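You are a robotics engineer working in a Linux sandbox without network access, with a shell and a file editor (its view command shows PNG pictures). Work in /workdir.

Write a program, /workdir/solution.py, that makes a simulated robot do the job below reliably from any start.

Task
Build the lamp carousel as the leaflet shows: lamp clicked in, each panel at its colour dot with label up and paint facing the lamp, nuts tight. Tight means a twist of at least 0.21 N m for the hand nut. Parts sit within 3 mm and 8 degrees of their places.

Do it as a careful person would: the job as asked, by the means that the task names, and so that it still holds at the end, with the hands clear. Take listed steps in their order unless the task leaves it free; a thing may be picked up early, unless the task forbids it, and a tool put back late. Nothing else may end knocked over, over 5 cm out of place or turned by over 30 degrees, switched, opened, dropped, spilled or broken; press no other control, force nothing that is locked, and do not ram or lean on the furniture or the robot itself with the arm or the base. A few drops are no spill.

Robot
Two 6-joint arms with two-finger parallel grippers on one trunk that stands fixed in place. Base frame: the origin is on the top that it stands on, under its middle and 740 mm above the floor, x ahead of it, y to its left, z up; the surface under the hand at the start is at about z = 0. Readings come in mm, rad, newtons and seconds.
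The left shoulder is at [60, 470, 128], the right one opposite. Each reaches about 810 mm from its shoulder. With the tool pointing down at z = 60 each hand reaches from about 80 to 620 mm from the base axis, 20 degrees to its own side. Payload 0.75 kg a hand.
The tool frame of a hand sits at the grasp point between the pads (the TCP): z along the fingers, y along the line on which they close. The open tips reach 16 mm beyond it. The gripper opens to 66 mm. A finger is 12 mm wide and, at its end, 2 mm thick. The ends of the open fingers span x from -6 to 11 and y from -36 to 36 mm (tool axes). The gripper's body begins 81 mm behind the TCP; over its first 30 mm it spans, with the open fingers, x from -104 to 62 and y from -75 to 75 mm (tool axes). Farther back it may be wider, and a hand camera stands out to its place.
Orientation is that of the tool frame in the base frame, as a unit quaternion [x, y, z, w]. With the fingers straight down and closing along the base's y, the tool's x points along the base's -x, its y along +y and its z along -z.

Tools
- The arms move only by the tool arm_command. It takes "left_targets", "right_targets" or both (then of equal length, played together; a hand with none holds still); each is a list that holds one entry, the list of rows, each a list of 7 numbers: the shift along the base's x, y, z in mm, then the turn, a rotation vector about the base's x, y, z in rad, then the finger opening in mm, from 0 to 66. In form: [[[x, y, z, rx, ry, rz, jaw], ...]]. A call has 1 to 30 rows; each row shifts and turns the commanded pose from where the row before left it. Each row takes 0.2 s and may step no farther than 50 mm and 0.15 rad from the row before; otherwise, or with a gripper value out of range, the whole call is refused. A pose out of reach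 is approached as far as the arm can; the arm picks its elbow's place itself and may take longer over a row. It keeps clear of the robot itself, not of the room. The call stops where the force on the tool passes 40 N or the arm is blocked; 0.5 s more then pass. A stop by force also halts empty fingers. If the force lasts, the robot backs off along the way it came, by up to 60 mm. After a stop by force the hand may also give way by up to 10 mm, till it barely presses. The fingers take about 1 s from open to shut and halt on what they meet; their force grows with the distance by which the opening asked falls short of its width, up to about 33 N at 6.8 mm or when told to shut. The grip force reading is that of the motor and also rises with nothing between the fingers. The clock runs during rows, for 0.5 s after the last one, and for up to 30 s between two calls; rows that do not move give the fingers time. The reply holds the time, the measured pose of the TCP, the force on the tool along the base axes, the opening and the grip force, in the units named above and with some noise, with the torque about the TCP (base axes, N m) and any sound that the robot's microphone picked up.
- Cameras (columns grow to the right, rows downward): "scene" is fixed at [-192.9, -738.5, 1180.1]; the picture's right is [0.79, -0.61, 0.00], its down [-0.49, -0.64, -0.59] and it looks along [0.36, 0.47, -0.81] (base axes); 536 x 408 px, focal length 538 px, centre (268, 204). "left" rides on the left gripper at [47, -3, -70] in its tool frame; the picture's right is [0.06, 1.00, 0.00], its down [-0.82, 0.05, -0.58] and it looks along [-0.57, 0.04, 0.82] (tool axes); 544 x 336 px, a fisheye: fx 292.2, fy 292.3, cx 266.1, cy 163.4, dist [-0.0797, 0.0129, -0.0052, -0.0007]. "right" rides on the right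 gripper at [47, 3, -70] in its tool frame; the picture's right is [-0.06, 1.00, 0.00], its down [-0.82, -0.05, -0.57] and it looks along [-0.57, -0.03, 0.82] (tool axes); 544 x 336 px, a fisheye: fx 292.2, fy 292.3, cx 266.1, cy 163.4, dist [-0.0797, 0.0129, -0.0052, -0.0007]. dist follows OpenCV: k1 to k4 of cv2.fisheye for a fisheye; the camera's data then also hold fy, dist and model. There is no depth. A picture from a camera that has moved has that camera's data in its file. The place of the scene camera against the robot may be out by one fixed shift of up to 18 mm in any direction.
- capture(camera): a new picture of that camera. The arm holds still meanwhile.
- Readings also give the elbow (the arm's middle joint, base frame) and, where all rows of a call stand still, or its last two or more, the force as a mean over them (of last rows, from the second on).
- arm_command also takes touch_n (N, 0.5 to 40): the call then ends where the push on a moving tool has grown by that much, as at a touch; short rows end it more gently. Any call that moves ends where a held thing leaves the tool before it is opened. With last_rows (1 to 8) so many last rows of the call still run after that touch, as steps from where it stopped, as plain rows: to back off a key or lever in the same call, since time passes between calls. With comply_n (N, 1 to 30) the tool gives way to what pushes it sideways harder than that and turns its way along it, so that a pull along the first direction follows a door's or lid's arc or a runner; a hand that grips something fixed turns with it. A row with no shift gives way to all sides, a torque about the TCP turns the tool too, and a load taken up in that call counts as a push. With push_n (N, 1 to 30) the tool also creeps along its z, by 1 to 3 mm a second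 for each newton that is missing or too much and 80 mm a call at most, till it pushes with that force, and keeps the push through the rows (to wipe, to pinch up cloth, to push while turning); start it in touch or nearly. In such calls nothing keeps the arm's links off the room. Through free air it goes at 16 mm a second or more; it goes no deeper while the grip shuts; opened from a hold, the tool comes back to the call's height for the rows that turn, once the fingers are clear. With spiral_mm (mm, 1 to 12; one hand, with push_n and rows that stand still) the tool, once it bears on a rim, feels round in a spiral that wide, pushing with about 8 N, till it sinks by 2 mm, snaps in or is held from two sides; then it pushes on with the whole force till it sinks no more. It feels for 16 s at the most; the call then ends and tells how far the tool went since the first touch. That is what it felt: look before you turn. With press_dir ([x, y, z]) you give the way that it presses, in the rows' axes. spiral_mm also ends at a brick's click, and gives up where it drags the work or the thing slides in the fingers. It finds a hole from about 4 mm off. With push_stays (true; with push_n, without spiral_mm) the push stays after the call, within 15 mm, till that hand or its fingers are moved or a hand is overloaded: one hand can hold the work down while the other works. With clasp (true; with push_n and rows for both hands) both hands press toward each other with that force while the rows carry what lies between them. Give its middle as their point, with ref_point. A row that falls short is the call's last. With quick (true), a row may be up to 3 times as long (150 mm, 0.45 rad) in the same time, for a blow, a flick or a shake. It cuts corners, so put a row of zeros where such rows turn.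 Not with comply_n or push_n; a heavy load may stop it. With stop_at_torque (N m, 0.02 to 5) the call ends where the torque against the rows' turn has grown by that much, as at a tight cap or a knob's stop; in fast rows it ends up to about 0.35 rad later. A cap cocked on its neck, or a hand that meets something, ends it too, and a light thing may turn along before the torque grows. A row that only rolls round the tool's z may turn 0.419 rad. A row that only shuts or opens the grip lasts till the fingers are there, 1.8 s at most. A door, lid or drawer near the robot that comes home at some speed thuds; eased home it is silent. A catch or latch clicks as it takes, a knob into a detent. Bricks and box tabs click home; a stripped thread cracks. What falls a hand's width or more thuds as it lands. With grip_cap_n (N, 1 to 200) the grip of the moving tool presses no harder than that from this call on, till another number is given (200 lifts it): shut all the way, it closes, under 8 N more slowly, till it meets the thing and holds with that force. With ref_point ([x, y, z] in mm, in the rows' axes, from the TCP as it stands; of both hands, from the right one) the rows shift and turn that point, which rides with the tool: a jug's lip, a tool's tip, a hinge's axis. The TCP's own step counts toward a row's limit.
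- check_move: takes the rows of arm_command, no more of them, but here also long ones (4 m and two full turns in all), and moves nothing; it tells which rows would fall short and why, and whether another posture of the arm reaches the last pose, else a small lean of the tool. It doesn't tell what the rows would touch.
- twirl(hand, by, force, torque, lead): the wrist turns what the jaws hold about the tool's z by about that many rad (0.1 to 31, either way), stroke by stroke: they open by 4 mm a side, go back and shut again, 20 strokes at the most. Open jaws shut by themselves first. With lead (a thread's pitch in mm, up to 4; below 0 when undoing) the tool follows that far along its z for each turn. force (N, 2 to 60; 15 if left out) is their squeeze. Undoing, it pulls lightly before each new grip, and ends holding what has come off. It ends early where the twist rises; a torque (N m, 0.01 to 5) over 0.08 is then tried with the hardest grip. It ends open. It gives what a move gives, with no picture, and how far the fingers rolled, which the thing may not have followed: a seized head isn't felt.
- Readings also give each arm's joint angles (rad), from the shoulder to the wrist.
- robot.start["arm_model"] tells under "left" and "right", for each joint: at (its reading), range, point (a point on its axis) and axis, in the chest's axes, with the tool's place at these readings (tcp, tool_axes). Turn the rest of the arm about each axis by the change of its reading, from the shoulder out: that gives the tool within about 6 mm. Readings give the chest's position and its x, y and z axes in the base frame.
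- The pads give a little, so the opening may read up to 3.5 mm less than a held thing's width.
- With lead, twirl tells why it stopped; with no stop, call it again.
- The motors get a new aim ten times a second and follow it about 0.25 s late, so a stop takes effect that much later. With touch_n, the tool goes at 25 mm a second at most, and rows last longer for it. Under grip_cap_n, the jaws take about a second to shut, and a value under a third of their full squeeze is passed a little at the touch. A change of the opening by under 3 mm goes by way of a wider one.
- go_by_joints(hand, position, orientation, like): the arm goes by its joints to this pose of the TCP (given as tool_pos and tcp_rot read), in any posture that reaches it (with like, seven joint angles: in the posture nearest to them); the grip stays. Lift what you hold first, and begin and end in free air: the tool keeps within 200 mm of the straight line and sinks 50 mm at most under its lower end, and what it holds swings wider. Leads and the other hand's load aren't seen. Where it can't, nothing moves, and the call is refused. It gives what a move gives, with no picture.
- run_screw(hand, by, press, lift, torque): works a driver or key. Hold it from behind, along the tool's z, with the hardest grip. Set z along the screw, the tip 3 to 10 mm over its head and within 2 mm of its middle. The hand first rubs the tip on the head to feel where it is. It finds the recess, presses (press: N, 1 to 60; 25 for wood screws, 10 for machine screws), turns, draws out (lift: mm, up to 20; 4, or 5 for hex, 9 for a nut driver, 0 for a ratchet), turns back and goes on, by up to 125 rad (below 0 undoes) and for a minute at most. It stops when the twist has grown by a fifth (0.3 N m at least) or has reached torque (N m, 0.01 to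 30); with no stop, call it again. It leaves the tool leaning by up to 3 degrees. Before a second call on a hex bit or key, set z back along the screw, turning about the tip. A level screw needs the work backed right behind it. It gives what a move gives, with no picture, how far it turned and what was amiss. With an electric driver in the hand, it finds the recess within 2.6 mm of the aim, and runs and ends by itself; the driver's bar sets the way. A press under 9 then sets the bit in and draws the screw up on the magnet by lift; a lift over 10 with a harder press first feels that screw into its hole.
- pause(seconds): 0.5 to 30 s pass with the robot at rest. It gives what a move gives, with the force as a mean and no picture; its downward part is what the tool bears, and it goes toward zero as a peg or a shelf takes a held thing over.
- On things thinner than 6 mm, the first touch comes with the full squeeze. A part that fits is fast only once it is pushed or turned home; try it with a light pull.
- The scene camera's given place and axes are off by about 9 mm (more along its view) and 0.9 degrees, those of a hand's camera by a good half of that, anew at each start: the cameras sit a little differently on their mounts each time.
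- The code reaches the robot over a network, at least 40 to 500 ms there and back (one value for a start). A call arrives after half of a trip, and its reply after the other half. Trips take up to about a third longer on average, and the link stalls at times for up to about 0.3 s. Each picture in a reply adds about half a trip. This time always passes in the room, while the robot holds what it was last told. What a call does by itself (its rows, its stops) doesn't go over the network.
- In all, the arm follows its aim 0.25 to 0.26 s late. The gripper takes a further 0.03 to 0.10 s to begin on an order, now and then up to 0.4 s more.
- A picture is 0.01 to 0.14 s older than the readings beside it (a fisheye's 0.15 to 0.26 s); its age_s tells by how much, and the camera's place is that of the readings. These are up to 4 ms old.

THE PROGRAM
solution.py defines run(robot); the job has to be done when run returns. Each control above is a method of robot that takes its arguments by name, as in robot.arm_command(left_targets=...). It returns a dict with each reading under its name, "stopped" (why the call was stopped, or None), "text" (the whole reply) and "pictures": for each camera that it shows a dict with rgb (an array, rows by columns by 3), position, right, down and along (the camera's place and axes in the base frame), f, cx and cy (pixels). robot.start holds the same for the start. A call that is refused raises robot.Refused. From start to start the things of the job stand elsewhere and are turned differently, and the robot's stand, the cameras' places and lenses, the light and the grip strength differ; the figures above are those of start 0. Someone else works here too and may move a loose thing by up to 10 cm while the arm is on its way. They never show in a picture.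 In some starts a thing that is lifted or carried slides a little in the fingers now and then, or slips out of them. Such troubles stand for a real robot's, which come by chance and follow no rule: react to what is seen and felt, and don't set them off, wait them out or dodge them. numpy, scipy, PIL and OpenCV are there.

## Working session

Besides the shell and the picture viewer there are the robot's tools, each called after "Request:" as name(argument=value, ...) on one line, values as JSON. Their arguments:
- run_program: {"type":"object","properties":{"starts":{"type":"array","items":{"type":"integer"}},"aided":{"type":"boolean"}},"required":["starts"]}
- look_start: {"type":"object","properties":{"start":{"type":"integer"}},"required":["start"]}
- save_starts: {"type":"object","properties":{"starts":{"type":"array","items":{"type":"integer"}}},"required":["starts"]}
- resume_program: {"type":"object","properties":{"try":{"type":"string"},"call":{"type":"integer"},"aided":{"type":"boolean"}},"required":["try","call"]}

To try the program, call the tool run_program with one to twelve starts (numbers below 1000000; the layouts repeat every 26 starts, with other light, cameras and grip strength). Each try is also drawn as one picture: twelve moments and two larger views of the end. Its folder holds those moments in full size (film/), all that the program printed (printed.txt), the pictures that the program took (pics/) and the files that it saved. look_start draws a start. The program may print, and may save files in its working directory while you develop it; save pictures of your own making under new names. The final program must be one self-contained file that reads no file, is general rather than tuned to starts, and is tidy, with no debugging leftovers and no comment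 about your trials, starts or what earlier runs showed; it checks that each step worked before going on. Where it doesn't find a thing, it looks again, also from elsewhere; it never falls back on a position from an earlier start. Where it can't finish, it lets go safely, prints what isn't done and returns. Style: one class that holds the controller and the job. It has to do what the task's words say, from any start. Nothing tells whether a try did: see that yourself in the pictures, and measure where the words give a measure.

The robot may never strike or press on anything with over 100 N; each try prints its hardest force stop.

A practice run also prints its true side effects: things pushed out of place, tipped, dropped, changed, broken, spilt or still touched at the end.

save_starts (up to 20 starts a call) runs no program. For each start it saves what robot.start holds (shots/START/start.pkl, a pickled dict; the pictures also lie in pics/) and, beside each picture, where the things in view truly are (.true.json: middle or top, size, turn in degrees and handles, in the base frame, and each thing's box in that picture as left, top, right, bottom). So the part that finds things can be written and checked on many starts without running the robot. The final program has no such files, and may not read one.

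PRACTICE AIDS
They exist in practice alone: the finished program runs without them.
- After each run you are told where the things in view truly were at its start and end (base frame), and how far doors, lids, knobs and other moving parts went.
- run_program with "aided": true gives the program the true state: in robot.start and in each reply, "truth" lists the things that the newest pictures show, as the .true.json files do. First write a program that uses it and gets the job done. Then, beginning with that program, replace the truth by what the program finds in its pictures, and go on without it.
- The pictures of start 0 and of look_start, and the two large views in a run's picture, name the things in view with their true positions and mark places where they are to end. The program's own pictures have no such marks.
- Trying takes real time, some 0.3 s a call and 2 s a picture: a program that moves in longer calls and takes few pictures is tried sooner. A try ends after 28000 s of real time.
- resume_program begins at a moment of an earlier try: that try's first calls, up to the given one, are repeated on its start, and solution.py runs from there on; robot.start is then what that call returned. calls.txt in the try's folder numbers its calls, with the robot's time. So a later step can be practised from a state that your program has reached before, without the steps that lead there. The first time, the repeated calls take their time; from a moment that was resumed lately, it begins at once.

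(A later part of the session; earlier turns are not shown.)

```bash
cd /workdir; cat src/f_survey.py; cat src/x_dev.py; cat tmp/common.py; cat tmp/j.py
```

```text
    # ------------------------------------------------------------ finding things

    def review(self, shots):
        """Goes through earlier pictures, with the arms believed to stand as they stood then."""
        now = Record(joints=[arm.joints for arm in self.arms.values()])
        for shot in [*shots, now]:
            for arm, joints in zip(self.arms.values(), shot.joints):
                self.set_joints(arm, joints)
            if shot is not now:
                yield shot

    def camera_of(self, shot):
        return chain(shot.arm.name, shot.joints[shot.arm is self.right], shot.arm.errors)[-1] @ shot.arm.camera.local

    def family(self, thing):
        """A thing and all that rides with it."""
        return [thing] + [rider for each in self.things if each.parent is thing for rider in self.family(each)]

    def tints_at(self, shots, points, grow=1.0):
        """The mean tint at each point over the pictures that show it; grey where none does."""
        total, count, solids = np.zeros((len(points), 3)), 1e-6, self.solids(self.arms.values(), cameras=True)
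        for shot in shots:
            camera = self.camera_of(shot)
            pixels = project(shot.lens, apply(inverse(camera), points))
            seen = (in_view(shot, pixels) & ~hidden(camera[:3, 3], points, solids, grow))[:, None]
            total += seen * (tints_of(sample(shot.rgb, pixels[None])[0]).T - (0, *GREY))
            count += seen
        return total / count + (0, *GREY)

    def scan(self, shots, marks, turns, middle, reach, solids=()):
        """Tries a thing in these turns all over a patch of table, outside the solids. Returns the best score and pose."""
        groups = [(tint, np.round(apply(turns, points) / CELL).astype(int)) for tint, points in marks]
        pad, (rows, columns) = max(abs(cells[..., :2]).max() for _, cells in groups), 2 * (np.array(reach) // CELL).astype(int) + 1
        grid = np.r_[middle[:2], 0] + CELL * np.dstack([*np.indices((rows + 2 * pad, columns + 2 * pad))
                                                        - np.reshape((rows // 2 + pad, columns // 2 + pad), (2, 1, 1)),
                                                        np.zeros((rows + 2 * pad, columns + 2 * pad))])
        planes = {tint: [likeness(tints_of(shot.rgb), tint) for shot in shots] for tint, _ in marks}

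        @lru_cache(maxsize=None)
        def layer(tint, level):
            total = np.zeros(grid.shape[:2], np.complex64)
            for shot, plane in zip(shots, planes[tint]):
                camera, points = self.camera_of(shot), grid + level * CELL * Z
                pixels, coarse = project(shot.lens, apply(inverse(camera), points)), points[2::4, 2::4]
                clear = ~hidden(camera[:3, 3], coarse.reshape(-1, 3), solids, 3).reshape(coarse.shape[:2])
                total += in_view(shot, pixels) * cv2.resize(clear.astype(np.float32), grid.shape[1::-1]) * (sample(plane, pixels) + 1j)
            return total

        places = grid[pad:pad + rows, pad:pad + columns]
        free, best = clearance(places[:, :, None] + 13 * Z, 0, solids) > 12, (-1, None)
        bare = np.float32(clearance(grid[:, :, None] + 3 * Z, 0, solids, 3) > 0)
        for k, turn in enumerate(turns):
            score = free * (sum(bare[pad + x:pad + x + rows, pad + y:pad + y + columns] for x, y, _ in groups[0][1][k]) / len(marks[0][1])) ** 3
            for tint, cells in groups:
                total = sum(layer(tint, z)[pad + x:pad + x + rows, pad + y:pad + y + columns] for x, y, z in cells[k])
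                score *= (total.real / (total.imag + 0.15 * len(cells[k]))) ** (1 / len(groups))
            if score.max() > best[0]:
                best = score.max(), pose(place=places.reshape(-1, 3)[score.argmax()]) @ turn
        return best

    def spot(self, shots, kind, middle=TABLE[0], reach=TABLE[1], skip=(), ruled_out=()):
        """Where a thing of this kind stands clear of all others, or None."""
        marks, angles = MARKS[kind]
        turns = shift(0, 0, 14 * (kind == "ring")) @ spin(2, np.arange(*angles) * DEG)
        taken = [*ROBOT_SOLIDS, *ruled_out, *self.solids((*skip, *self.arms.values()), cameras=True)]
        score, frame = self.scan(shots, marks, turns, middle, reach, taken)
        self.note("spot", kind, round(score, 2), frame[:3, 3].round(), round(heading(frame[:3, 0]) / DEG))
        return frame if score > 0.42 else None

    def turned_to_dots(self, shot, frame):
        """The base's pose, from one that is right but for sixths of a turn; None if the dots don't tell."""
        dots = apply(frame, np.array([apply(slot, DOT) for slot in SLOTS.values()]))
        tints = self.tints_at([shot], (dots[:, None] + circles((0.1, 4), [0], 6)).reshape(-1, 3), -9).reshape(6, -1, 3)
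        colours, hues = (tints[..., 1:] - GREY).mean(1), np.array(list(HUES.values())) * DEG
        fits = np.array([np.exp(-(wrapped(heading(colours) - np.roll(hues, k)) / 0.45) ** 2) @ np.minimum(length(colours) / 0.15, 1)
                         for k in range(6)])
        self.note("dots", fits.round(1))
        return frame @ spin(2, fits.argmax() * 60 * DEG) if fits.max() > np.sort(fits)[-2] + 1.3 else None

    def find_base(self, shots):
        """Finds the base in each picture on its own, which also shows how the arms truly stand."""
        found = False
        for shot in self.review(shots):
            frame = self.spot([shot], "base", *((self.base.local[:3, 3], (90, 90)) if found else TABLE), self.things)
            frame = None if frame is None else self.turned_to_dots(shot, frame)
            if frame is not None:
                if not found:
                    self.base = self.base or self.add("base", frame, np.zeros(6))
                    self.assume(self.base, None, frame, (60, 60, 0.02, 1e-4, 1e-4, 0.2))
                self.constrain(self.base, shot.arm.camera, to_twist(inverse(self.base.local) @ frame), np.eye(6)[[0, 1, 5]], (5, 5, 0.05))
                found = self.see(shot, self.base, 0.55) or found
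        return found

    def confirm(self, shots, thing):
        """Takes in all that the pictures show of a thing. Tells whether they show it, or None if none of them could."""
        verdicts = [self.see(shot, thing, 0.6 if thing.kind == "nut" else 0.5) for shot in self.review(shots)]
        self.note("confirm", thing.name, "".join({True: "Y", False: "n", None: "."}[each] for each in verdicts))
        return verdicts.count(True) > verdicts.count(False) / 2 if set(verdicts) - {None} else None

    def find(self, shots, kind, known=None):
        """Looks for a thing that stands on the table, a new one unless one is given. Tells whether it was found."""
        thing = known or self.add(kind, shift(0, 0, -500), np.zeros(6))
        before, ruled_out = (thing.parent, thing.local), []
        for _ in range(3):
            frame = self.spot(shots, kind, *TABLE, self.family(thing) + [self.stand] * (kind == "ring"), ruled_out)
            if frame is None:
                break
            if known and kind == "panel rack":
                frame = frame @ spin(2, np.pi * (frame[:3, 0] @ before[1][:3, 0] < 0))
            self.assume(thing, None, frame, (4, 4, 0.02, 1e-4, 1e-4, {"nut": 0.25, "panel rack": 0.05, "lamp rack": 0.04}.get(kind, 1e-4)))
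            if kind not in EDGES or self.confirm(shots, thing):
                thing.seat = seat_on(None, thing.local, 0)
                if kind == "ring":
                    self.find_holes(shots, thing)
                return True
            ruled_out += placed(frame, [drum(8, 0, 20)])
        self.assume(thing, *before, (2, 2, 0.02, 1e-4, 1e-4, 0.02))
        if not known:
            self.things.remove(thing)
        return False

    def find_holes(self, shots, ring):
        """Turns the ring to where its holes show, and finds the stand under it."""
        angles, dents = np.arange(0, 360, 1.5) * DEG, 0
        for shot in shots:
            tints = self.tints_at([shot], apply(ring.local, ROD_CIRCLE * spin(2, angles)[:, :3, 0] + 6 * Z), -2)
            before, after = np.roll(tints, 4, 0), np.roll(tints, -4, 0)
            dent = np.minimum(length(tints - before), length(tints - after)) - length(before - after)
            dents += (np.clip(dent, 0, 0.4) * (np.minimum(before, after)[:, 1] > 0.7)).reshape(3, -1).sum(0)
        dents = dents + 0.7 * (np.roll(dents, 1) + np.roll(dents, -1))
        self.note("holes", dents.argmax() * 1.5, np.sort(dents)[[-1, -3, -6, -10]])
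        self.assume(ring, None, ring.local @ spin(2, angles[dents.argmax()] - 30 * DEG), (2, 2, 0.02, 1e-4, 1e-4, 0.02))
        self.confirm(shots, ring)
        frame = self.spot(shots, "ring stand", ring.local[:3, 3], (4, 4), self.things)
        if frame is not None:
            self.stand = self.stand or self.add("ring stand", frame, np.zeros(6))
            self.stand.local = frame

    def overlook(self, views):
        """Pictures of the table from both hands, high above it."""
        shots = []
        for arm, side in ((self.left, 1), (self.right, -1)):
            for x, y, yaw, lean in views:
                if self.visit(arm, shift(x, side * y, 330) @ pointing(-side * yaw * DEG, lean * DEG)):
                    shots.append(self.snap(arm))
            self.park(arm)
        return shots

    def survey(self):
        """Finds the base and everything that stands round it, looking from more places for what doesn't show."""
        for arm in self.arms.values():
            self.prepare(arm, self.robot.start["pictures"][arm.name])
        for arm in self.arms.values():
            self.park(arm)
        shots, rounds = self.overlook(OVERLOOKS[0]), list(OVERLOOKS[1:])

        def seek(*kinds):
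            for kind in kinds:
                while not (self.find_base(shots) if kind == "base" else self.find(shots, kind)):
                    if not rounds:
                        raise LookupError(f"didn't find the {kind}")
                    shots.extend(self.overlook(rounds.pop(0)))

        seek("base", "leaflet", "ring", "lamp rack")
        self.add_rider("lamp", seat_on(*self.named("lamp rack"), RACK_PEGS[0], 14), (0.5, 0.5, 0.1, 0.015, 0.015, 1e-4))
        for peg in RACK_PEGS[1:]:
            self.add_rider("spacer", seat_on(*self.named("lamp rack"), peg, 30), (0.5, 0.5, 0.1, 0.01, 0.01, 1e-4))
        seek("panel rack")
        panels = [self.add_rider("panel", seat_on(*self.named("panel rack"), slot, 16), (0.7, 0.8, 0.1, 0.01, 0.03, 0.015)) for slot in RACK_SLOTS]
        seek("wide tube", "narrow tube", "lid", "nut", "nut", "nut")
        self.walls = ROOM_WALLS
        self.tell_apart(shots, panels)

    def named(self, name):
        return [thing for thing in self.things if thing.name == name]

    def add_rider(self, kind, seat, sigma):
        self.add(kind, seat.local, sigma, seat.parent).seat = seat
        return self.things[-1]

    def tell_apart(self, shots, panels):
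        """Finds each panel's painted side and its colour, looking from other sides until all six are told apart."""
        rack, sides, paints = panels[0].parent, spin(2, np.array([0, np.pi])), np.zeros((12, 2))
        for _ in range(6):
            faces = np.vstack([self.frame(panel) @ sides for panel in panels])
            points = apply(faces, lattice([-1.5], (-12, 0, 12), (60, 72, 84)))
            boards = [board for panel in panels for board in placed(self.frame(panel), SOLIDS["panel"])]

            def frontal(eye):
                return -(unit(eye - points[:, 4]) * faces[:, :3, 0]).sum(1)

            def liking(eye):
                return wanted @ (np.clip(frontal(eye), 0, 0.5) * (~hidden(eye, np.vstack(points), boards)).reshape(12, -1).mean(1))

            for shot in shots:
                colours = self.tints_at([shot], np.vstack(points), -0.5)[:, 1:].reshape(12, -1, 2) - GREY
                colours = colours[range(12), np.argsort(length(colours))[:, -3]]
                better = (frontal(self.camera_of(shot)[:3, 3]) > 0.22) & (length(colours) > length(paints))
                paints[better] = colours[better]
            vivid = length(paints).reshape(6, 2)
            misses = abs(wrapped(heading(paints.reshape(6, 2, 2)[range(6), vivid.argmax(1)])[:, None] - np.array(list(HUES.values())) * DEG))
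            names = linear_sum_assignment(misses ** 2)[1]
            told = (vivid.max(1) > np.maximum(0.38, 1.5 * vivid.min(1))) & (misses[range(6), names] < 28 * DEG)
            self.note("paints", vivid.T.round(2).tolist(), names, (misses[range(6), names] / DEG).round())
            if told.all():
                for panel, side, name in zip(panels, sides[vivid.argmax(1)], names):
                    panel.name, panel.local, panel.seat.local = list(HUES)[name] + " panel", panel.local @ side, panel.seat.local @ side
                return
            wanted = np.repeat(~told, 2) * np.where(length(paints) < 0.01, 1, 0.4) * np.tile(self.rng.uniform(0.5, 1, 2), 6)
            shots = [self.look_at(apply(rack.local, 70 * Z), 220, 330, liking)]
            self.confirm(shots, rack)
        raise RuntimeError("couldn't tell the panels apart")

    def look_at(self, point, near, far, liking):
        """A picture of a point by a free hand, from where the camera's place is liked best."""
        views = [(liking((tool @ arm.camera.local)[:3, 3]), arm, tool) for arm in self.arms.values() if arm.held is None
                 for tool in self.viewpoints(arm, point, self.solids((arm,)), near, far)]
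        for _, arm, tool in sorted(views, key=lambda view: -view[0])[:5]:
            if self.visit(arm, tool):
                return self.snap(arm)
        raise RuntimeError("found no place to look from")


# ================= dev harness
import pickle, time, os, traceback, copy
cv2.setNumThreads(1)
np.set_printoptions(precision=2, suppress=True, linewidth=220)


class Tap:
    def __init__(s, robot):
        s.r = robot; s.start = robot.start; s.Refused = getattr(robot, 'Refused', KeyError); s.n = 0; s.log = []; s.truth = {}; s.events = []; s.t = 0; s.fr = []

    def __getattr__(s, name):
        if name.startswith('_'): raise AttributeError(name)
        def call(**k):
            r = getattr(s.r, name)(**k); s.n += 1; s.t = r.get('time_s', s.t)
            if r.get('heard') or r.get('stopped'): s.events.append((s.n, r.get('heard'), r.get('stopped')))
            s.log.append((s.n, name, k, {a: b for a, b in r.items() if a != 'pictures'}))
            if 'truth' in r and name == 'capture': s.truth = r['truth']
            return r
        return call


def overlay(shot, marks, sc=2):
    im = cv2.resize(shot.lens['rgb'][:, :, ::-1], None, fx=sc, fy=sc, interpolation=cv2.INTER_CUBIC).copy()
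    for name, uv, fits in marks:
        for p, f in zip(uv, fits):
            cv2.circle(im, tuple(np.round(((p + 0.5) * sc - 0.5) * 16).astype(int)), 14, (0, 255, 0) if f > .5 else (255, 0, 255), -1, cv2.LINE_AA, 4)
    return cv2.rotate(im, cv2.ROTATE_180)


class Dev(Builder):
    quiet = False; files = True

    def __init__(s, robot):
        s.out = open('dev.txt', 'a') if s.files else None; s.shot = None
        Builder.__init__(s, robot if isinstance(robot, Tap) else Tap(robot))

    def note(s, *a):
        while getattr(s.robot, 'events', None): s.note('EVENT', s.robot.events.pop(0))
        t = f'[{s.robot.n} {s.robot.t:.0f}s cpu{time.process_time():.0f}] ' + ' '.join(str(x) for x in a)
        if s.out: s.out.write(t + '\n'); s.out.flush()
        elif not s.quiet: print(t)

    def state(s):
        return {k: v for k, v in s.__dict__.items() if k not in ('robot', 'out', 'shot')}

    def flush_shot(s):
        if s.shot is not None and s.files:
            os.makedirs('ov', exist_ok=True); cv2.imwrite(f'ov/{s.shot.n:04d}.jpg', overlay(s.shot, s.shot.marks), [1, 88])
        s.shot = None

    def prepare(s, arm, picture):
        s.flush_shot()
        if s.files:
            os.makedirs('st', exist_ok=True); pickle.dump((s.state(), arm.name, picture), open(f'st/{s.robot.n:04d}.pkl', 'wb'))
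        shot = Builder.prepare(s, arm, picture); s.mark(shot); return shot

    def mark(s, shot):
        if not hasattr(shot, 'marks'): shot.marks = []; shot.n = s.robot.n; s.shot = shot

    def match(s, shot, thing, *a, **k):
        s.mark(shot); fr = s.relative(thing, shot.arm.camera); sg = np.sqrt(np.diag(s.doubt(thing, shot.arm.camera)))
        f = Builder.match(s, shot, thing, *a, **k)
        if f is not None:
            shot.marks.append((thing.name, project(shot.lens, apply(fr @ from_twist(f.twist), f.edges[:, :3])), f.fits))
            if thing.kind != 'hand' or f.share < 0.8:
                s.note(f'  {shot.arm.name[0]} sees {thing.name} n{len(f.edges)} sh{f.share:.2f} sur{f.surprise:.1f}', f.twist[:3].round(1), (f.twist[3:] / DEG).round(1), 'sg', sg[:3].round(1), (sg[3:] / DEG).round(1))
        else: s.note(f'  {shot.arm.name[0]} no view of {thing.name}')
        return f

    def travel(s, arm, tool, **k):
        r = Builder.travel(s, arm, tool, **k)
        e = to_twist(inverse(tool) @ s.frame(arm))
        s.note('travel', arm.name[0], tool[:3, 3].round(), 'q', arm.joints, 'miss', e[:3].round(1), (e[3:] / DEG).round(1), '' if r else 'NO WAY'); return r

    def slide(s, arm, way, point=(0, 0, 0), *a, **k):
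        p = apply(s.frame(arm), point); Builder.slide(s, arm, way, point, *a, **k)
        s.note('slide', arm.name[0], way.round(1), 'miss', (apply(s.frame(arm), point) - p - way).round(1))

    def learn_lag(s, arm, joints, aims, turned, free):
        s.robot.fr.append((s.robot.n, arm.name, joints, aims, arm.joints, free, arm.in_step, arm.held.kind if arm.held else None, arm.lag.copy()))
        Builder.learn_lag(s, arm, joints, aims, turned, free)

    def set_jaw(s, arm, *a, **k):
        Builder.set_jaw(s, arm, *a, **k); s.note('jaw', arm.name[0], arm.jaw, '->', arm.opening, s.reply[arm.name + '_gripper_force'])

    def save(s, tag):
        pickle.dump((s.state(), s.robot.n), open(f'ck_{tag}.pkl', 'wb')); s.note('CHECKPOINT', tag)

    @classmethod
    def resume(c, robot, path):
        s = c.__new__(c); s.out = open('dev.txt', 'a'); s.shot = None; s.robot = Tap(robot)
        st, s.robot.n = pickle.load(open('/workdir/runs/' + path, 'rb')); s.__dict__.update(st); return s

    def real(s, thing):
        names = {'lamp': 'xenon lamp', 'narrow tube': 'narrow filter tube', 'wide tube': 'wide filter tube', 'lid': 'filter lid', 'spacer': 'spacer tube', 'ring': 'top ring', 'nut': 'hand nut', 'base': 'carousel base'}
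        name = names.get(thing.kind) or thing.name.replace('panel', 'exposure panel')
        tr = s.robot.truth; tr = tr['things'] if isinstance(tr, dict) and tr else tr
        s.note('TRUE', thing.name, [(t['centre'], t['yaw'], t['tilt']) for t in tr if t['name'] == name], 'est', s.frame(thing)[:3, 3].round(1))

    def finish(s):
        s.flush_shot(); pickle.dump(s.robot.log, open('log.pkl', 'wb')); pickle.dump(s.robot.fr, open('fr.pkl', 'wb'))

    def from_truth(s, truth):
        tr = {}
        for t in (truth['things'] if isinstance(truth, dict) else truth): tr.setdefault(t['name'], []).append(t)
        at = lambda t, a=0, z=0: shift(t['centre'][0], t['centre'][1], z) @ spin(2, (t['yaw'] + a) * DEG)
        flat = lambda d, a: (d, d, 0.02, 1e-4, 1e-4, a * DEG)
        s.base = s.add('base', at(tr['carousel base'][0], 90), flat(2, 1))
        P = np.array([tr[c + ' exposure panel'][0]['centre'] for c in ('yellow', 'blue', 'purple', 'orange') if c + ' exposure panel' in tr])
        t = tr['red exposure panel'][0]; s.panel_rack = s.add('panel rack', at(t, 90) @ shift(-38, 0, 0), flat(3, 1))
        s.panels = {c: s.add('panel', sl, (0.7, 0.8, 0.1, 0.01, 0.03, 0.015), s.panel_rack, c + ' panel') for c, sl in zip(('yellow', 'green', 'blue', 'purple', 'red', 'orange'), RACK_SLOTS)}
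        s.lamp_rack = s.add('lamp rack', at(tr['xenon lamp'][0], 90) @ shift(0, -78, 0), flat(2, 1))
        s.lamp = s.add('lamp', RACK_PEGS[0], (0.5, 0.5, 0.1, 0.015, 0.015, 1e-4), s.lamp_rack)
        s.spacers = [s.add('spacer', p, (0.5, 0.5, 0.1, 0.01, 0.01, 1e-4), s.lamp_rack) for p in RACK_PEGS[1:]]
        s.narrow = s.add('narrow tube', at(tr['narrow filter tube'][0]), flat(2, 0.01))
        s.wide = s.add('wide tube', at(tr['wide filter tube'][0]), flat(2, 0.01))
        s.lid = s.add('lid', at(tr['filter lid'][0]), flat(2, 0.01))
        s.ring = s.add('ring', at(tr['top ring'][0], 90, 14), flat(2, 1))
        s.nuts = [s.add('nut', at(t), flat(2, 0.01)) for t in tr.get('hand nut', [])]
        s.walls = ROOM_WALLS
        for t in s.things: t.seat = seat_on(t.parent, t.local, {'lamp': 14, 'spacer': 30, 'panel': 16}.get(t.kind, 0))

def layout_of(robot):
    import json, glob
    tr = robot.start['truth']; tr = tr['things'] if isinstance(tr, dict) else tr
    B = [t for t in tr if t['name'] == 'carousel base'][0]['centre'][:2]; R = [t for t in tr if t['name'] == 'top ring'][0]['centre'][:2]
    return int(np.argmin(length(np.array(LAYOUTS) - (B + R))))


def dev_run(robot, job, cls=None):
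    b = (cls or Dev)(robot); pickle.dump(robot.start, open('start.pkl', 'wb'))
    try: job(b)
    except Exception as e:
        b.note(traceback.format_exc()); print('FAILED', repr(e))
    print('left to do', b.to_do, 'calls', b.robot.n, 'cpu', round(time.process_time()))
    b.finish()
LAYOUTS = [[191.0, -5.0, 323.0, 326.0], [290.0, -11.0, 465.0, 264.0], [249.0, -23.0, 416.0, 347.0], [270.0, -21.0, 427.0, 294.0], [284.0, -12.0, 486.0, 298.0], [267.0, -5.0, 436.0, 313.0], [237.0, 39.0, 415.0, 366.0], [210.0, -27.0, 404.0, 282.0], [261.0, -25.0, 485.0, 308.0], [254.0, -12.0, 448.0, 298.0], [285.0, 0.0, 435.0, 285.0], [215.0, 34.0, 418.0, 351.0], [285.0, 0.0, 505.0, 280.0], [284.0, 42.0, 425.0, 336.0], [287.0, -61.0, 439.0, 222.0], [346.0, -65.0, 496.0, 228.0], [322.0, -15.0, 469.0, 299.0], [304.0, -8.0, 478.0, 291.0], [281.0, -7.0, 477.0, 280.0], [268.0, -12.0, 438.0, 272.0], [322.0, -19.0, 494.0, 295.0], [285.0, 0.0, 451.0, 279.0], [263.0, -20.0, 467.0, 277.0], [249.0, -20.0, 447.0, 316.0], [285.0, -100.0, 470.0, 220.0], [308.0, 32.0, 428.0, 341.0]]

class Capped(Dev):
    cap = 440
    def regroup(s, thing):
        if s.robot.n > s.cap: raise LookupError('out of calls')
        Dev.regroup(s, thing)

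def nuts(b):
    b.to_do = STEPS[10:]; b.work()

def run(robot):
    dev_run(robot, nuts, Capped)
```

```bash
cd /workdir; cat src/g_job.py
```

```text
    # ------------------------------------------------------------ the job

    def free_spots(self, thing):
        """Seats on the bare table that both arms reach best."""
        spots = lattice(range(60, 480, 35), range(-210, 220, 35), [0])
        room = clearance(spots[:, None] + np.outer((60, 110), Z), 0, self.solids((thing, self.left, self.right)), 60)
        spots = spots[(room > 55) & (clearance(spots[:, None] + 45 * Z, 0, self.solids((thing, self.left, self.right)), 60) > 44.9)]
        reach = np.maximum(*(length(spots - shoulder) for shoulder in SHOULDER.values()))
        return [seat_on(None, pose(place=spot), 0) for spot in spots[np.argsort(reach)[:24:2]]]

    def click_in(self, arm):
        for _ in range(4):
            if not self.clicked:
                self.push(arm, -3 * Z)
        if not self.clicked:
            raise RuntimeError("the lamp didn't click")

    def carry(self, thing, seat, stops):
        """One move of a part, to its seat or to a stop on the way there."""
        if not any(arm.held is thing for arm in self.arms.values()):
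            self.move = self.plan(thing, seat, stops)
            self.note("===", thing.name, self.move.arm.name, "merit", round(self.move.merit, 3), "lean", round(np.arccos(-self.move.grip[2, 2] * 0.99999) / DEG), "final" if self.move.seat is seat else "relay")
            if self.move.merit <= 0:
                raise RuntimeError(f"no grip brings the {thing.name} to its place")
            self.park(self.other(self.move.arm))
            self.take(self.move.arm, thing, self.move.grip)
        arm, self.clicked = self.move.arm, False
        local = self.put(arm, self.move.seat)
        if self.move.seat is seat and thing.kind == "nut":
            arm.held, thing.seat = None, seat
            self.assume(thing, self.base, shift(*local[:2, 3], THREAD_START - LEAD * thing.turned)
                        @ spin(2, heading(self.relative(thing, self.base)[:3, 0])), (0.3, 0.3, 0.3, 0.005, 0.005, 0.1))
            return
        if self.move.seat is seat and thing.kind == "lamp":
            self.click_in(arm)
        self.release(arm, self.move.seat, local)
        self.inspect(thing, local, arm)

    def inspect(self, thing, local, arm):
        """Checks that a part has stayed where a hand let go of it."""
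        lookers = [self.other(arm), arm, arm, self.other(arm)] if thing.parent else [arm, arm]
        for k, looker in enumerate(lookers):
            if k >= len(lookers) / 2:
                self.watch(looker, thing, self.base)
            shot = self.snap(looker)
            self.see(shot, self.base)
            if self.see(shot, thing, 0.52, spread(2, 2, 6, 0.03, 0.03, 0.03)):
                self.note("left", k, to_twist(inverse(local) @ thing.local) * np.repeat([1, 1 / DEG], 3))
                self.real(thing)
                if not thing.parent or (thing.local - local)[2, 3] < 4:
                    return
        thing.seat = seat_on(thing.parent, local, thing.seat.gates[0])
        raise RuntimeError(f"the {thing.name} hasn't stayed in place")

    def back_off(self, arm):
        """Opens a hand that carries nothing, and draws a hand out from between the parts."""
        if arm.held and not self.feels(arm, arm.held):
            self.attach(arm.held, None)
            arm.held = None
        if arm.held is None and arm.jaw < 1:
            self.set_jaw(arm, arm.opening + 12)
        if self.room(arm, arm.joints, self.solids((arm, arm.held))) < 15:
            self.slide(arm, 35 * (Z if arm.held else -self.frame(arm)[:3, 2]), PINCH, free=False)

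    def regroup(self, thing):
        """After a mishap: frees the hands, looks over the table and finds again whatever has moved."""
        for arm in self.arms.values():
            self.back_off(arm)
        shots = []
        missing = [each for each in self.things if each.kind in MARKS and each.kind in EDGES and each.parent is None and each is not thing]
        missing += [thing] * (thing.parent is None or thing.parent.kind != "hand")
        for views in OVERLOOKS:
            shots += self.overlook(views)
            missing = [each for each in missing if not self.find_again(shots, each)]
            if not any(each is thing or each is self.base for each in missing):
                return
        raise LookupError("lost sight of the " + ", ".join(each.name for each in missing))

    def find_again(self, shots, thing):
        found = self.confirm(shots, thing)
        if found or thing.parent and found is None:
            return True
        if thing is self.base:
            return self.find_base(shots)
        return thing.kind in MARKS and self.find(shots, thing.kind, thing)

    def fit(self, thing, seat, stops=()):
        """Brings a part to its seat, going on from wherever a mishap leaves it."""
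        trouble = None
        for _ in range(8):
            try:
                if trouble:
                    self.regroup(thing)
                trouble = None
                if thing.seat is not seat:
                    self.carry(thing, seat, [*stops, *(self.free_spots(thing) if thing.kind in STANDS_ALONE else ())])
                if thing.seat is seat:
                    if thing.kind == "nut":
                        self.screw_down(self.move.arm, thing)
                    return
            except RuntimeError as mishap:
                self.note("MISHAP", mishap)
                print(f"Trying again: {mishap}.")
                trouble = mishap
        raise RuntimeError(f"gave up on the {thing.name}")

    def fit_alike(self, kind, seats, relay):
        """Brings like parts to their seats, the one that is hardest to reach first."""
        parts = self.named(kind)
        seats = sorted(seats, key=lambda seat: self.plan(parts[0], seat).merit)
        for k, seat in enumerate(seats):
            part = max(parts, key=lambda each: self.plan(each, seat, self.free_spots(each)[:4] * (not relay)).merit)
            parts = [each for each in parts if each is not part]
            self.fit(part, seat, seats[k + 1:] * relay)
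            self.to_do.remove(kind)

    def build(self):
        """The steps of the leaflet, in its order."""
        self.survey()
        slots = {colour + " panel": seat_on(self.base, slot, HOLDER_TOP - PLATE) for colour, slot in SLOTS.items()}
        seats = {"lamp": seat_on(self.base, shift(0, 0, PLATE), SOCKET_TOP - PLATE),
                 "narrow tube": seat_on(self.base, shift(0, 0, PLATE), 126, SOCKET_TOP - PLATE),
                 "wide tube": seat_on(self.base, shift(0, 0, PLATE), 126, HUB_TOP - PLATE),
                 "lid": seat_on(self.base, shift(0, 0, 123), 19), **slots}
        while self.to_do[0] in seats:
            name = self.to_do[0]
            self.fit(*self.named(name), seats[name], [slots[each] for each in self.to_do[1:] if each in slots and name in slots])
            self.to_do.remove(name)
        self.fit_alike("spacer", [seat_on(self.base, rod @ shift(0, 0, PLATE), ROD_TOP - PLATE) for rod in RODS], True)
        self.fit(*self.named("ring"), seat_on(self.base, shift(0, 0, 138), ROD_TOP - 138))
        self.to_do.remove("ring")
        self.fit_alike("nut", [seat_on(self.base, rod @ shift(0, 0, ROD_TOP - 3), 3, lean=7 * DEG) for rod in RODS], False)

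    def withdraw(self):
        """Puts back what a hand still holds, and takes both hands away from the work."""
        for arm in self.arms.values():
            with suppress(RuntimeError, self.robot.Refused):
                if arm.held and self.feels(arm, arm.held):
                    self.release(arm, arm.held.seat, self.put(arm, arm.held.seat))
            with suppress(RuntimeError, self.robot.Refused):
                self.back_off(arm)
                self.park(arm)

    def work(self):
        try:
            self.build()
            print("The carousel is built.")
        except (RuntimeError, LookupError, self.robot.Refused) as reason:
            self.note(__import__("traceback").format_exc())
            print(f"Stopped: {reason}. Not done: {', '.join(self.to_do)}.")
        self.withdraw()


def run(robot):
    Builder(robot).work()
```

```bash
cd /workdir; grep -n "def doubt" src/d_core.py; awk '/def doubt/,/def visible_edges/' src/d_core.py; ls runs | tail -40; ls tmp tools
```

```text
76:    def doubt(self, thing, other):
    def doubt(self, thing, other):
        """The covariance of a thing's pose against another's, in the thing's axes."""
        slopes = self.relative_slopes(thing, other)
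        out = slopes @ self.cov @ slopes.T
        return (out + out.T) / 2 + np.diag(np.repeat([0.1, 0.001], 3) ** 2)

    def correct(self, thing, other, twist, news):
        """Takes in a finding, with information news, that has moved a thing by this twist against another."""
        prior, goal = self.doubt(thing, other), self.relative(thing, other) @ from_twist(twist)
        gain = np.linalg.solve(prior, self.relative_slopes(thing, other) @ self.cov).T
        for share in (1, 0.7):
            change = gain @ to_twist(inverse(self.relative(thing, other)) @ goal) * share
            for arm in self.arms.values():
                arm.errors = arm.errors + change[arm.index]
            for each in self.things + [self.left.camera, self.right.camera]:
                each.local = each.local @ from_twist(change[each.index])
            if length(twist[3:]) < 0.01:
                break
        self.cov -= gain @ (prior - np.linalg.inv(np.linalg.inv(prior) + news)) @ gain.T
        self.cov = (self.cov + self.cov.T) / 2

    def constrain(self, thing, other, twist, slopes, sigma):
        """Takes in that these measures of a thing's twist against another should come out as those of the twist given."""
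        weighted = np.atleast_2d(slopes) / np.reshape(sigma, (-1, 1))
        news = weighted.T @ weighted
        self.correct(thing, other, np.linalg.solve(np.linalg.inv(self.doubt(thing, other)) + news, news @ twist), news)

    def solids(self, skip=(), cameras=False):
        """Everything that takes up room, in the base frame; for cameras, everything that hides something."""
        out = [] if cameras else ROBOT_SOLIDS + self.walls
        for thing in self.things:
            if not any(thing is each for each in skip):
                out += placed(self.frame(thing), SOLIDS[thing.kind])
        for arm in self.arms.values():
            if not any(arm is each for each in skip):
                frames = chain(arm.name, arm.joints, arm.errors)
                out += placed(frames[7], hand_solids(arm.opening) + finger_solids(arm.opening)) + placed(frames[3], [drum(48, -40, 340)])
        return out

    # ------------------------------------------------------------ seeing

    @staticmethod
    def camera_reading(picture):
        axes = np.array([picture["right"], picture["down"], picture["along"]]).T
        return pose(Rotation.from_matrix(axes).as_matrix(), picture["position"])

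    def snap(self, arm):
        """A picture from a hand's camera, with the fingers masked."""
        picture = self.robot.capture(camera=arm.name)["pictures"][arm.name]
        arm.joints = solve_joints(arm.name, self.camera_reading(picture) @ inverse(arm.mount))[0]
        return self.prepare(arm, picture)

    def prepare(self, arm, picture):
        arm.mat = mat_colour(picture["rgb"], arm.mat)
        shot = develop(picture, arm.mat)
        shot.arm, shot.joints = arm, [each.joints for each in self.arms.values()]
        if arm.held is None and arm.opening > 15:
            self.see(shot, arm, 0.6)
        shot.free &= ~self.finger_mask(shot, arm.opening)
        if arm.opening > 60:
            arm.window = Record(lens=picture, free=shot.free)
        return shot

    def finger_mask(self, shot, opening):
        mask, back = np.zeros(shot.free.shape, np.uint8), inverse(shot.arm.camera.local)
        for side in (-1, 1):
            corners = np.array([(-28, 7.2, -55), (-11.3, 2.5, -9.5), (-2, 0, 16), (7.8, 0, 16), (7.8, 1.9, 16), (13.4, 14.1, -12), (17.5, 23.3, -33)])
            outline = project(shot.lens, apply(back, (corners + opening / 2 * Y) * (1, side, 1)))
            border = shot.lens["cx"] + side * 400
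            cv2.fillPoly(mask, [np.round(np.vstack([outline, (border, outline[-1, 1] - 28), (border, 500)])).astype(np.int32)], 1)
        return cv2.dilate(mask, np.ones((9, 9), np.uint8)) > 0

    def visible_edges(self, thing, camera, others):
020_start26
020_start27
020_start29
020_start40
020_start41
020_start44
021_start54
021_start56
021_start57
021_start58
021_start59
021_start60
021_start61
021_start62
021_start63
021_start64
021_start65
021_start68
022_start102
022_start103
022_start78
022_start79
022_start81
022_start84
022_start85
022_start87
022_start89
022_start92
022_start95
022_start98
023_start102
023_start80
023_start83
023_start84
023_start87
023_start88
023_start92
023_start93
023_start94
023_start98
tmp:
a.py
ba.py
cal.py
cols.pk
common.py
cov.py
d0.txt
d1.txt
dry.txt
e.py
f0.txt
f1.txt
feas.py
fing.py
fr.pk
fr.py
fr2.py
fr3.py
fr4.py
fr5.py
fr6.py
fr7.py
j.py
j_drops.py
job.py
m.png
m2.png
mk.sh
model.py
model2.py
pan.py
poses.py
prof.py
r6.py
slip.py
sv.sh
t.py

tools:
basem.py
build.py
crop.py
dry.py
ed.py
ef.py
ev.py
exlib.py
geo.py
kin.py
layouts.py
mont.py
nut.py
plot.py
rect.py
rp.py
seg.py
sol.py
st.py
summ.py
sv.py
tr.py
```

```bash
cd /workdir; cat tools/st.py tools/rp.py tools/ed.py tools/mont.py tmp/mk.sh tools/build.py; grep -h "===" runs/023_start84/dev.txt | head -12; grep -h "=== nut" runs/023_start*/dev.txt
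```

```text
import os; os.environ['OMP_NUM_THREADS']='1'
from rect import *
from mont import mont
Dev.files=False
def load(run,n,see=()):
    st,name,pic=pickle.load(open(f'/workdir/runs/{run}/st/{n:04d}.pkl','rb'))
    b=Dev.__new__(Dev); b.__dict__.update(st); b.out=None; b.shot=None; b.robot=Record(n=n,t=0)
    s=b.prepare(b.arms[name],pic)
    for t in see: b.see(s,eval('b.'+t))
    return b,s
def log(run): return pickle.load(open(f'/workdir/runs/{run}/log.pkl','rb'))
# rp.py run n0 n1 : replays held-part pictures from state n0 on, with the present code, and compares with the truth
import sys; sys.path.insert(0,'/workdir/tools')
from st import *
from crop import crop
Dev.quiet=True
def picture(run,n): return pickle.load(open(f'/workdir/runs/{run}/st/{n:04d}.pkl','rb'))[1:]
def cut(b,s,t,half=45,sc=3):
    u,v=np.clip(project(s.lens,apply(b.relative(t,s.arm.camera),8*Z)),half,(544-half,336-half)).astype(int)
    im=cv2.resize((255*(s.lens['rgb'][v-half:v+half,u-half:u+half,::-1]/255.)**0.7).astype(np.uint8),None,fx=sc,fy=sc,interpolation=cv2.INTER_CUBIC)
    for name,uv,fits in s.marks:
        if name in('left','right'): continue
        for p,f in zip(uv,fits): cv2.circle(im,tuple((((p-(u-half,v-half)+.5)*sc-.5)*16).round().astype(int)),18,(0,255,0) if f>.5 else (255,0,255),-1,cv2.LINE_AA,4)
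    return cv2.rotate(im,cv2.ROTATE_180)
def replay(run,n0,n1,also=('ring',)):
    L=log(run); b,s=load(run,n0); arm=[a for a in b.arms.values() if a.held][0]; t=arm.held; ims=[]
    b.loosen(t,b.play(arm,1.5,0.3,0.02,0.01)+spread(0,0,0,0,0,0.1))
    for n,name,k,r in L:
        if not n0<=n<=n1: continue
        if name!='capture': b.read(r); continue
        side,pic=picture(run,n); a=b.arms[side]; a.joints=solve_joints(side,b.camera_reading(pic)@inverse(a.mount))[0]; s=b.prepare(a,pic)
        v=[b.see(s,x,0.45) for x in [b.base]+[y for nm in also for y in b.named(nm)]]+[b.check_load(arm,s)]
        tr=r['truth']; B=[x for x in tr if x['name']=='carousel base']; e=b.relative(t,b.base)@np.r_[0,0,8,1]; err=''
        if B:
            Bf=shift(*B[0]['centre'][:2],0)@spin(2,(B[0]['yaw']+90)*DEG); c=[apply(inverse(Bf),x['centre']) for x in tr if x['name']=='hand nut']
            if c: err=(e[:3]-min(c,key=lambda p:length(p-e[:3]))).round(1)
        print(run[-2:],n,side[0],v,'sh',[round(m[2].mean(),2) for m in s.marks if m[0] not in('left','right')],'in hand',apply(t.local,8*Z).round(1),'tilt',round(tilt(b.frame(t))/DEG,1),'err',err)
        ims.append((f'{run[-2:]}:{n}{side[0]}',cut(b,s,t)))
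    return ims
if __name__=='__main__':
    ims=[]
    for a in sys.argv[1:]:
        run,n0,n1=a.split(':'); ims+=replay(run.replace('_','_start'),int(n0),int(n1))
    mont([i for _,i in ims],'/workdir/tmp/m.png',7,labels=[l for l,_ in ims])
A,B,C,D,E_,F,G,XD=['/workdir/src/'+f for f in 'a_geom.py b_vision.py c_parts.py d_core.py e_hands.py f_survey.py g_job.py x_dev.py'.split()]
def sub(path,a,b,n=1):
    s=open(path).read(); assert s.count(a)==n,(path,a,s.count(a)); open(path,'w').write(s.replace(a,b))
def between(path,a,b,new):
    s=open(path).read(); assert s.count(a)==1,(path,a,s.count(a)); i=s.index(a); j=s.index(b,i) if b else len(s); open(path,'w').write(s[:i]+new+s[j:])
import sys,cv2,numpy as np
def mont(files,out,cols=3,scale=1.0,rot=False,labels=None):
    ims=[cv2.imread(f) if isinstance(f,str) else f for f in files]
    if rot: ims=[cv2.rotate(i,cv2.ROTATE_180) for i in ims]
    ims=[cv2.resize(i,None,fx=scale,fy=scale,interpolation=cv2.INTER_CUBIC if scale>1 else cv2.INTER_AREA) for i in ims]
    h=max(i.shape[0] for i in ims); w=max(i.shape[1] for i in ims)
    rows=(len(ims)+cols-1)//cols
    M=np.zeros((rows*h,cols*w,3),np.uint8)
    for k,i in enumerate(ims):
        r,c=divmod(k,cols); M[r*h:r*h+i.shape[0],c*w:c*w+i.shape[1]]=i
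        lab=labels[k] if labels else (files[k][-28:] if isinstance(files[k],str) else str(k))
        cv2.putText(M,lab,(c*w+4,r*h+14),cv2.FONT_HERSHEY_SIMPLEX,0.45,(0,0,0),3)
        cv2.putText(M,lab,(c*w+4,r*h+14),cv2.FONT_HERSHEY_SIMPLEX,0.45,(0,255,255),1)
    cv2.imwrite(out,M)
if __name__=='__main__':
    out=sys.argv[1]; cols=int(sys.argv[2]); scale=float(sys.argv[3]); rot=sys.argv[4]=='1'
    mont(sys.argv[5:],out,cols,scale,rot)
cd /workdir; cat tmp/common.py tmp/j.py > tmp/job.py; python3 tools/build.py tmp/job.py; python3 -c "import ast;ast.parse(open('solution.py').read())"; date
import sys,glob
# usage: build.py [devjob.py] -> solution.py ; also tmp/sol.py for import
src=''.join(open(f).read() for f in sorted(glob.glob('/workdir/src/[a-m]_*.py')))
open('/workdir/tools/sol.py','w').write(src+open('/workdir/src/x_dev.py').read())
if len(sys.argv)>1 and sys.argv[1]!='lib':
    src='import os\nos.environ["OMP_NUM_THREADS"]=os.environ["OPENBLAS_NUM_THREADS"]="1"\n'+src+open('/workdir/src/x_dev.py').read()+open(sys.argv[1]).read()
if sys.argv[1:]!=['lib']: open('/workdir/solution.py','w').write(src)
[24 71s cpu19] === spacer right merit 0.393 lean 40 final
[55 126s cpu24] === spacer right merit 0.531 lean 32 final
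[92 191s cpu30] === spacer right merit 0.738 lean 8 final
[123 242s cpu36] === ring left merit 0.877 lean 0 final
[151 292s cpu47] === nut right merit 0.154 lean 0 relay
[171 333s cpu51] === nut left merit 0.474 lean 0 final
[272 568s cpu64] === nut right merit 0.396 lean 0 final
[377 804s cpu77] === nut left merit 0.0 lean 0 final
[396 855s cpu83] === nut left merit 0.0 lean 0 final
[414 904s cpu90] === nut left merit 0.0 lean 0 final
[432 954s cpu97] === nut left merit 0.0 lean 0 final
[450 1003s cpu105] === nut left merit 0.0 lean 0 final
[146 268s cpu43] === nut right merit 0.299 lean 4 final
[250 488s cpu53] === nut right merit 0.482 lean 0 final
[345 695s cpu63] === nut right merit 0.471 lean 0 final
[148 296s cpu48] === nut right merit 0.159 lean 0 relay
[165 337s cpu50] === nut left merit 0.268 lean 4 final
[265 585s cpu66] === nut right merit 0.397 lean 0 final
[302 667s cpu75] === nut right merit 0.409 lean 0 final
[400 901s cpu86] === nut right merit 0.436 lean 0 final
[151 292s cpu47] === nut right merit 0.154 lean 0 relay
[171 333s cpu51] === nut left merit 0.474 lean 0 final
[272 568s cpu64] === nut right merit 0.396 lean 0 final
[377 804s cpu77] === nut left merit 0.0 lean 0 final
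[396 855s cpu83] === nut left merit 0.0 lean 0 final
[414 904s cpu90] === nut left merit 0.0 lean 0 final
[432 954s cpu97] === nut left merit 0.0 lean 0 final
[450 1003s cpu105] === nut left merit 0.0 lean 0 final
[157 330s cpu49] === nut right merit 0.176 lean 0 relay
[174 370s cpu52] === nut left merit 0.298 lean 4 final
[278 627s cpu64] === nut right merit 0.302 lean 4 final
[409 922s cpu80] === nut right merit 0.435 lean 0 final
[153 296s cpu46] === nut right merit 0.163 lean 0 relay
[170 332s cpu49] === nut left merit 0.271 lean 4 final
[268 565s cpu64] === nut right merit 0.176 lean 0 relay
[285 602s cpu67] === nut left merit 0.481 lean 0 final
[376 830s cpu82] === nut right merit 0.031 lean 32 relay
[394 869s cpu87] === nut left merit 0.176 lean 0 relay
[412 905s cpu90] === nut right merit 0.509 lean 0 final
[158 318s cpu45] === nut right merit 0.073 lean 8 final
[264 572s cpu55] === nut right merit 0.475 lean 0 final
[366 811s cpu66] === nut right merit 0.471 lean 0 final
[151 329s cpu46] === nut right merit 0.006 lean 0 relay
[169 376s cpu52] === nut left merit 0.01 lean 12 final
[282 666s cpu65] === nut right merit 0.494 lean 0 final
[385 926s cpu74] === nut right merit 0.488 lean 0 final
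[406 986s cpu80] === nut right merit 0.488 lean 0 final
[151 299s cpu46] === nut left merit 0.046 lean 8 final
[344 734s cpu78] === nut right merit 0.24 lean 4 final
[452 1004s cpu98] === nut right merit 0.083 lean 16 relay
[469 1045s cpu105] === nut right merit 0.238 lean 4 final
[145 257s cpu50] === nut left merit 0.05 lean 8 final
[244 482s cpu62] === nut right merit 0.261 lean 4 final
[343 697s cpu72] === nut right merit 0.476 lean 0 final
```

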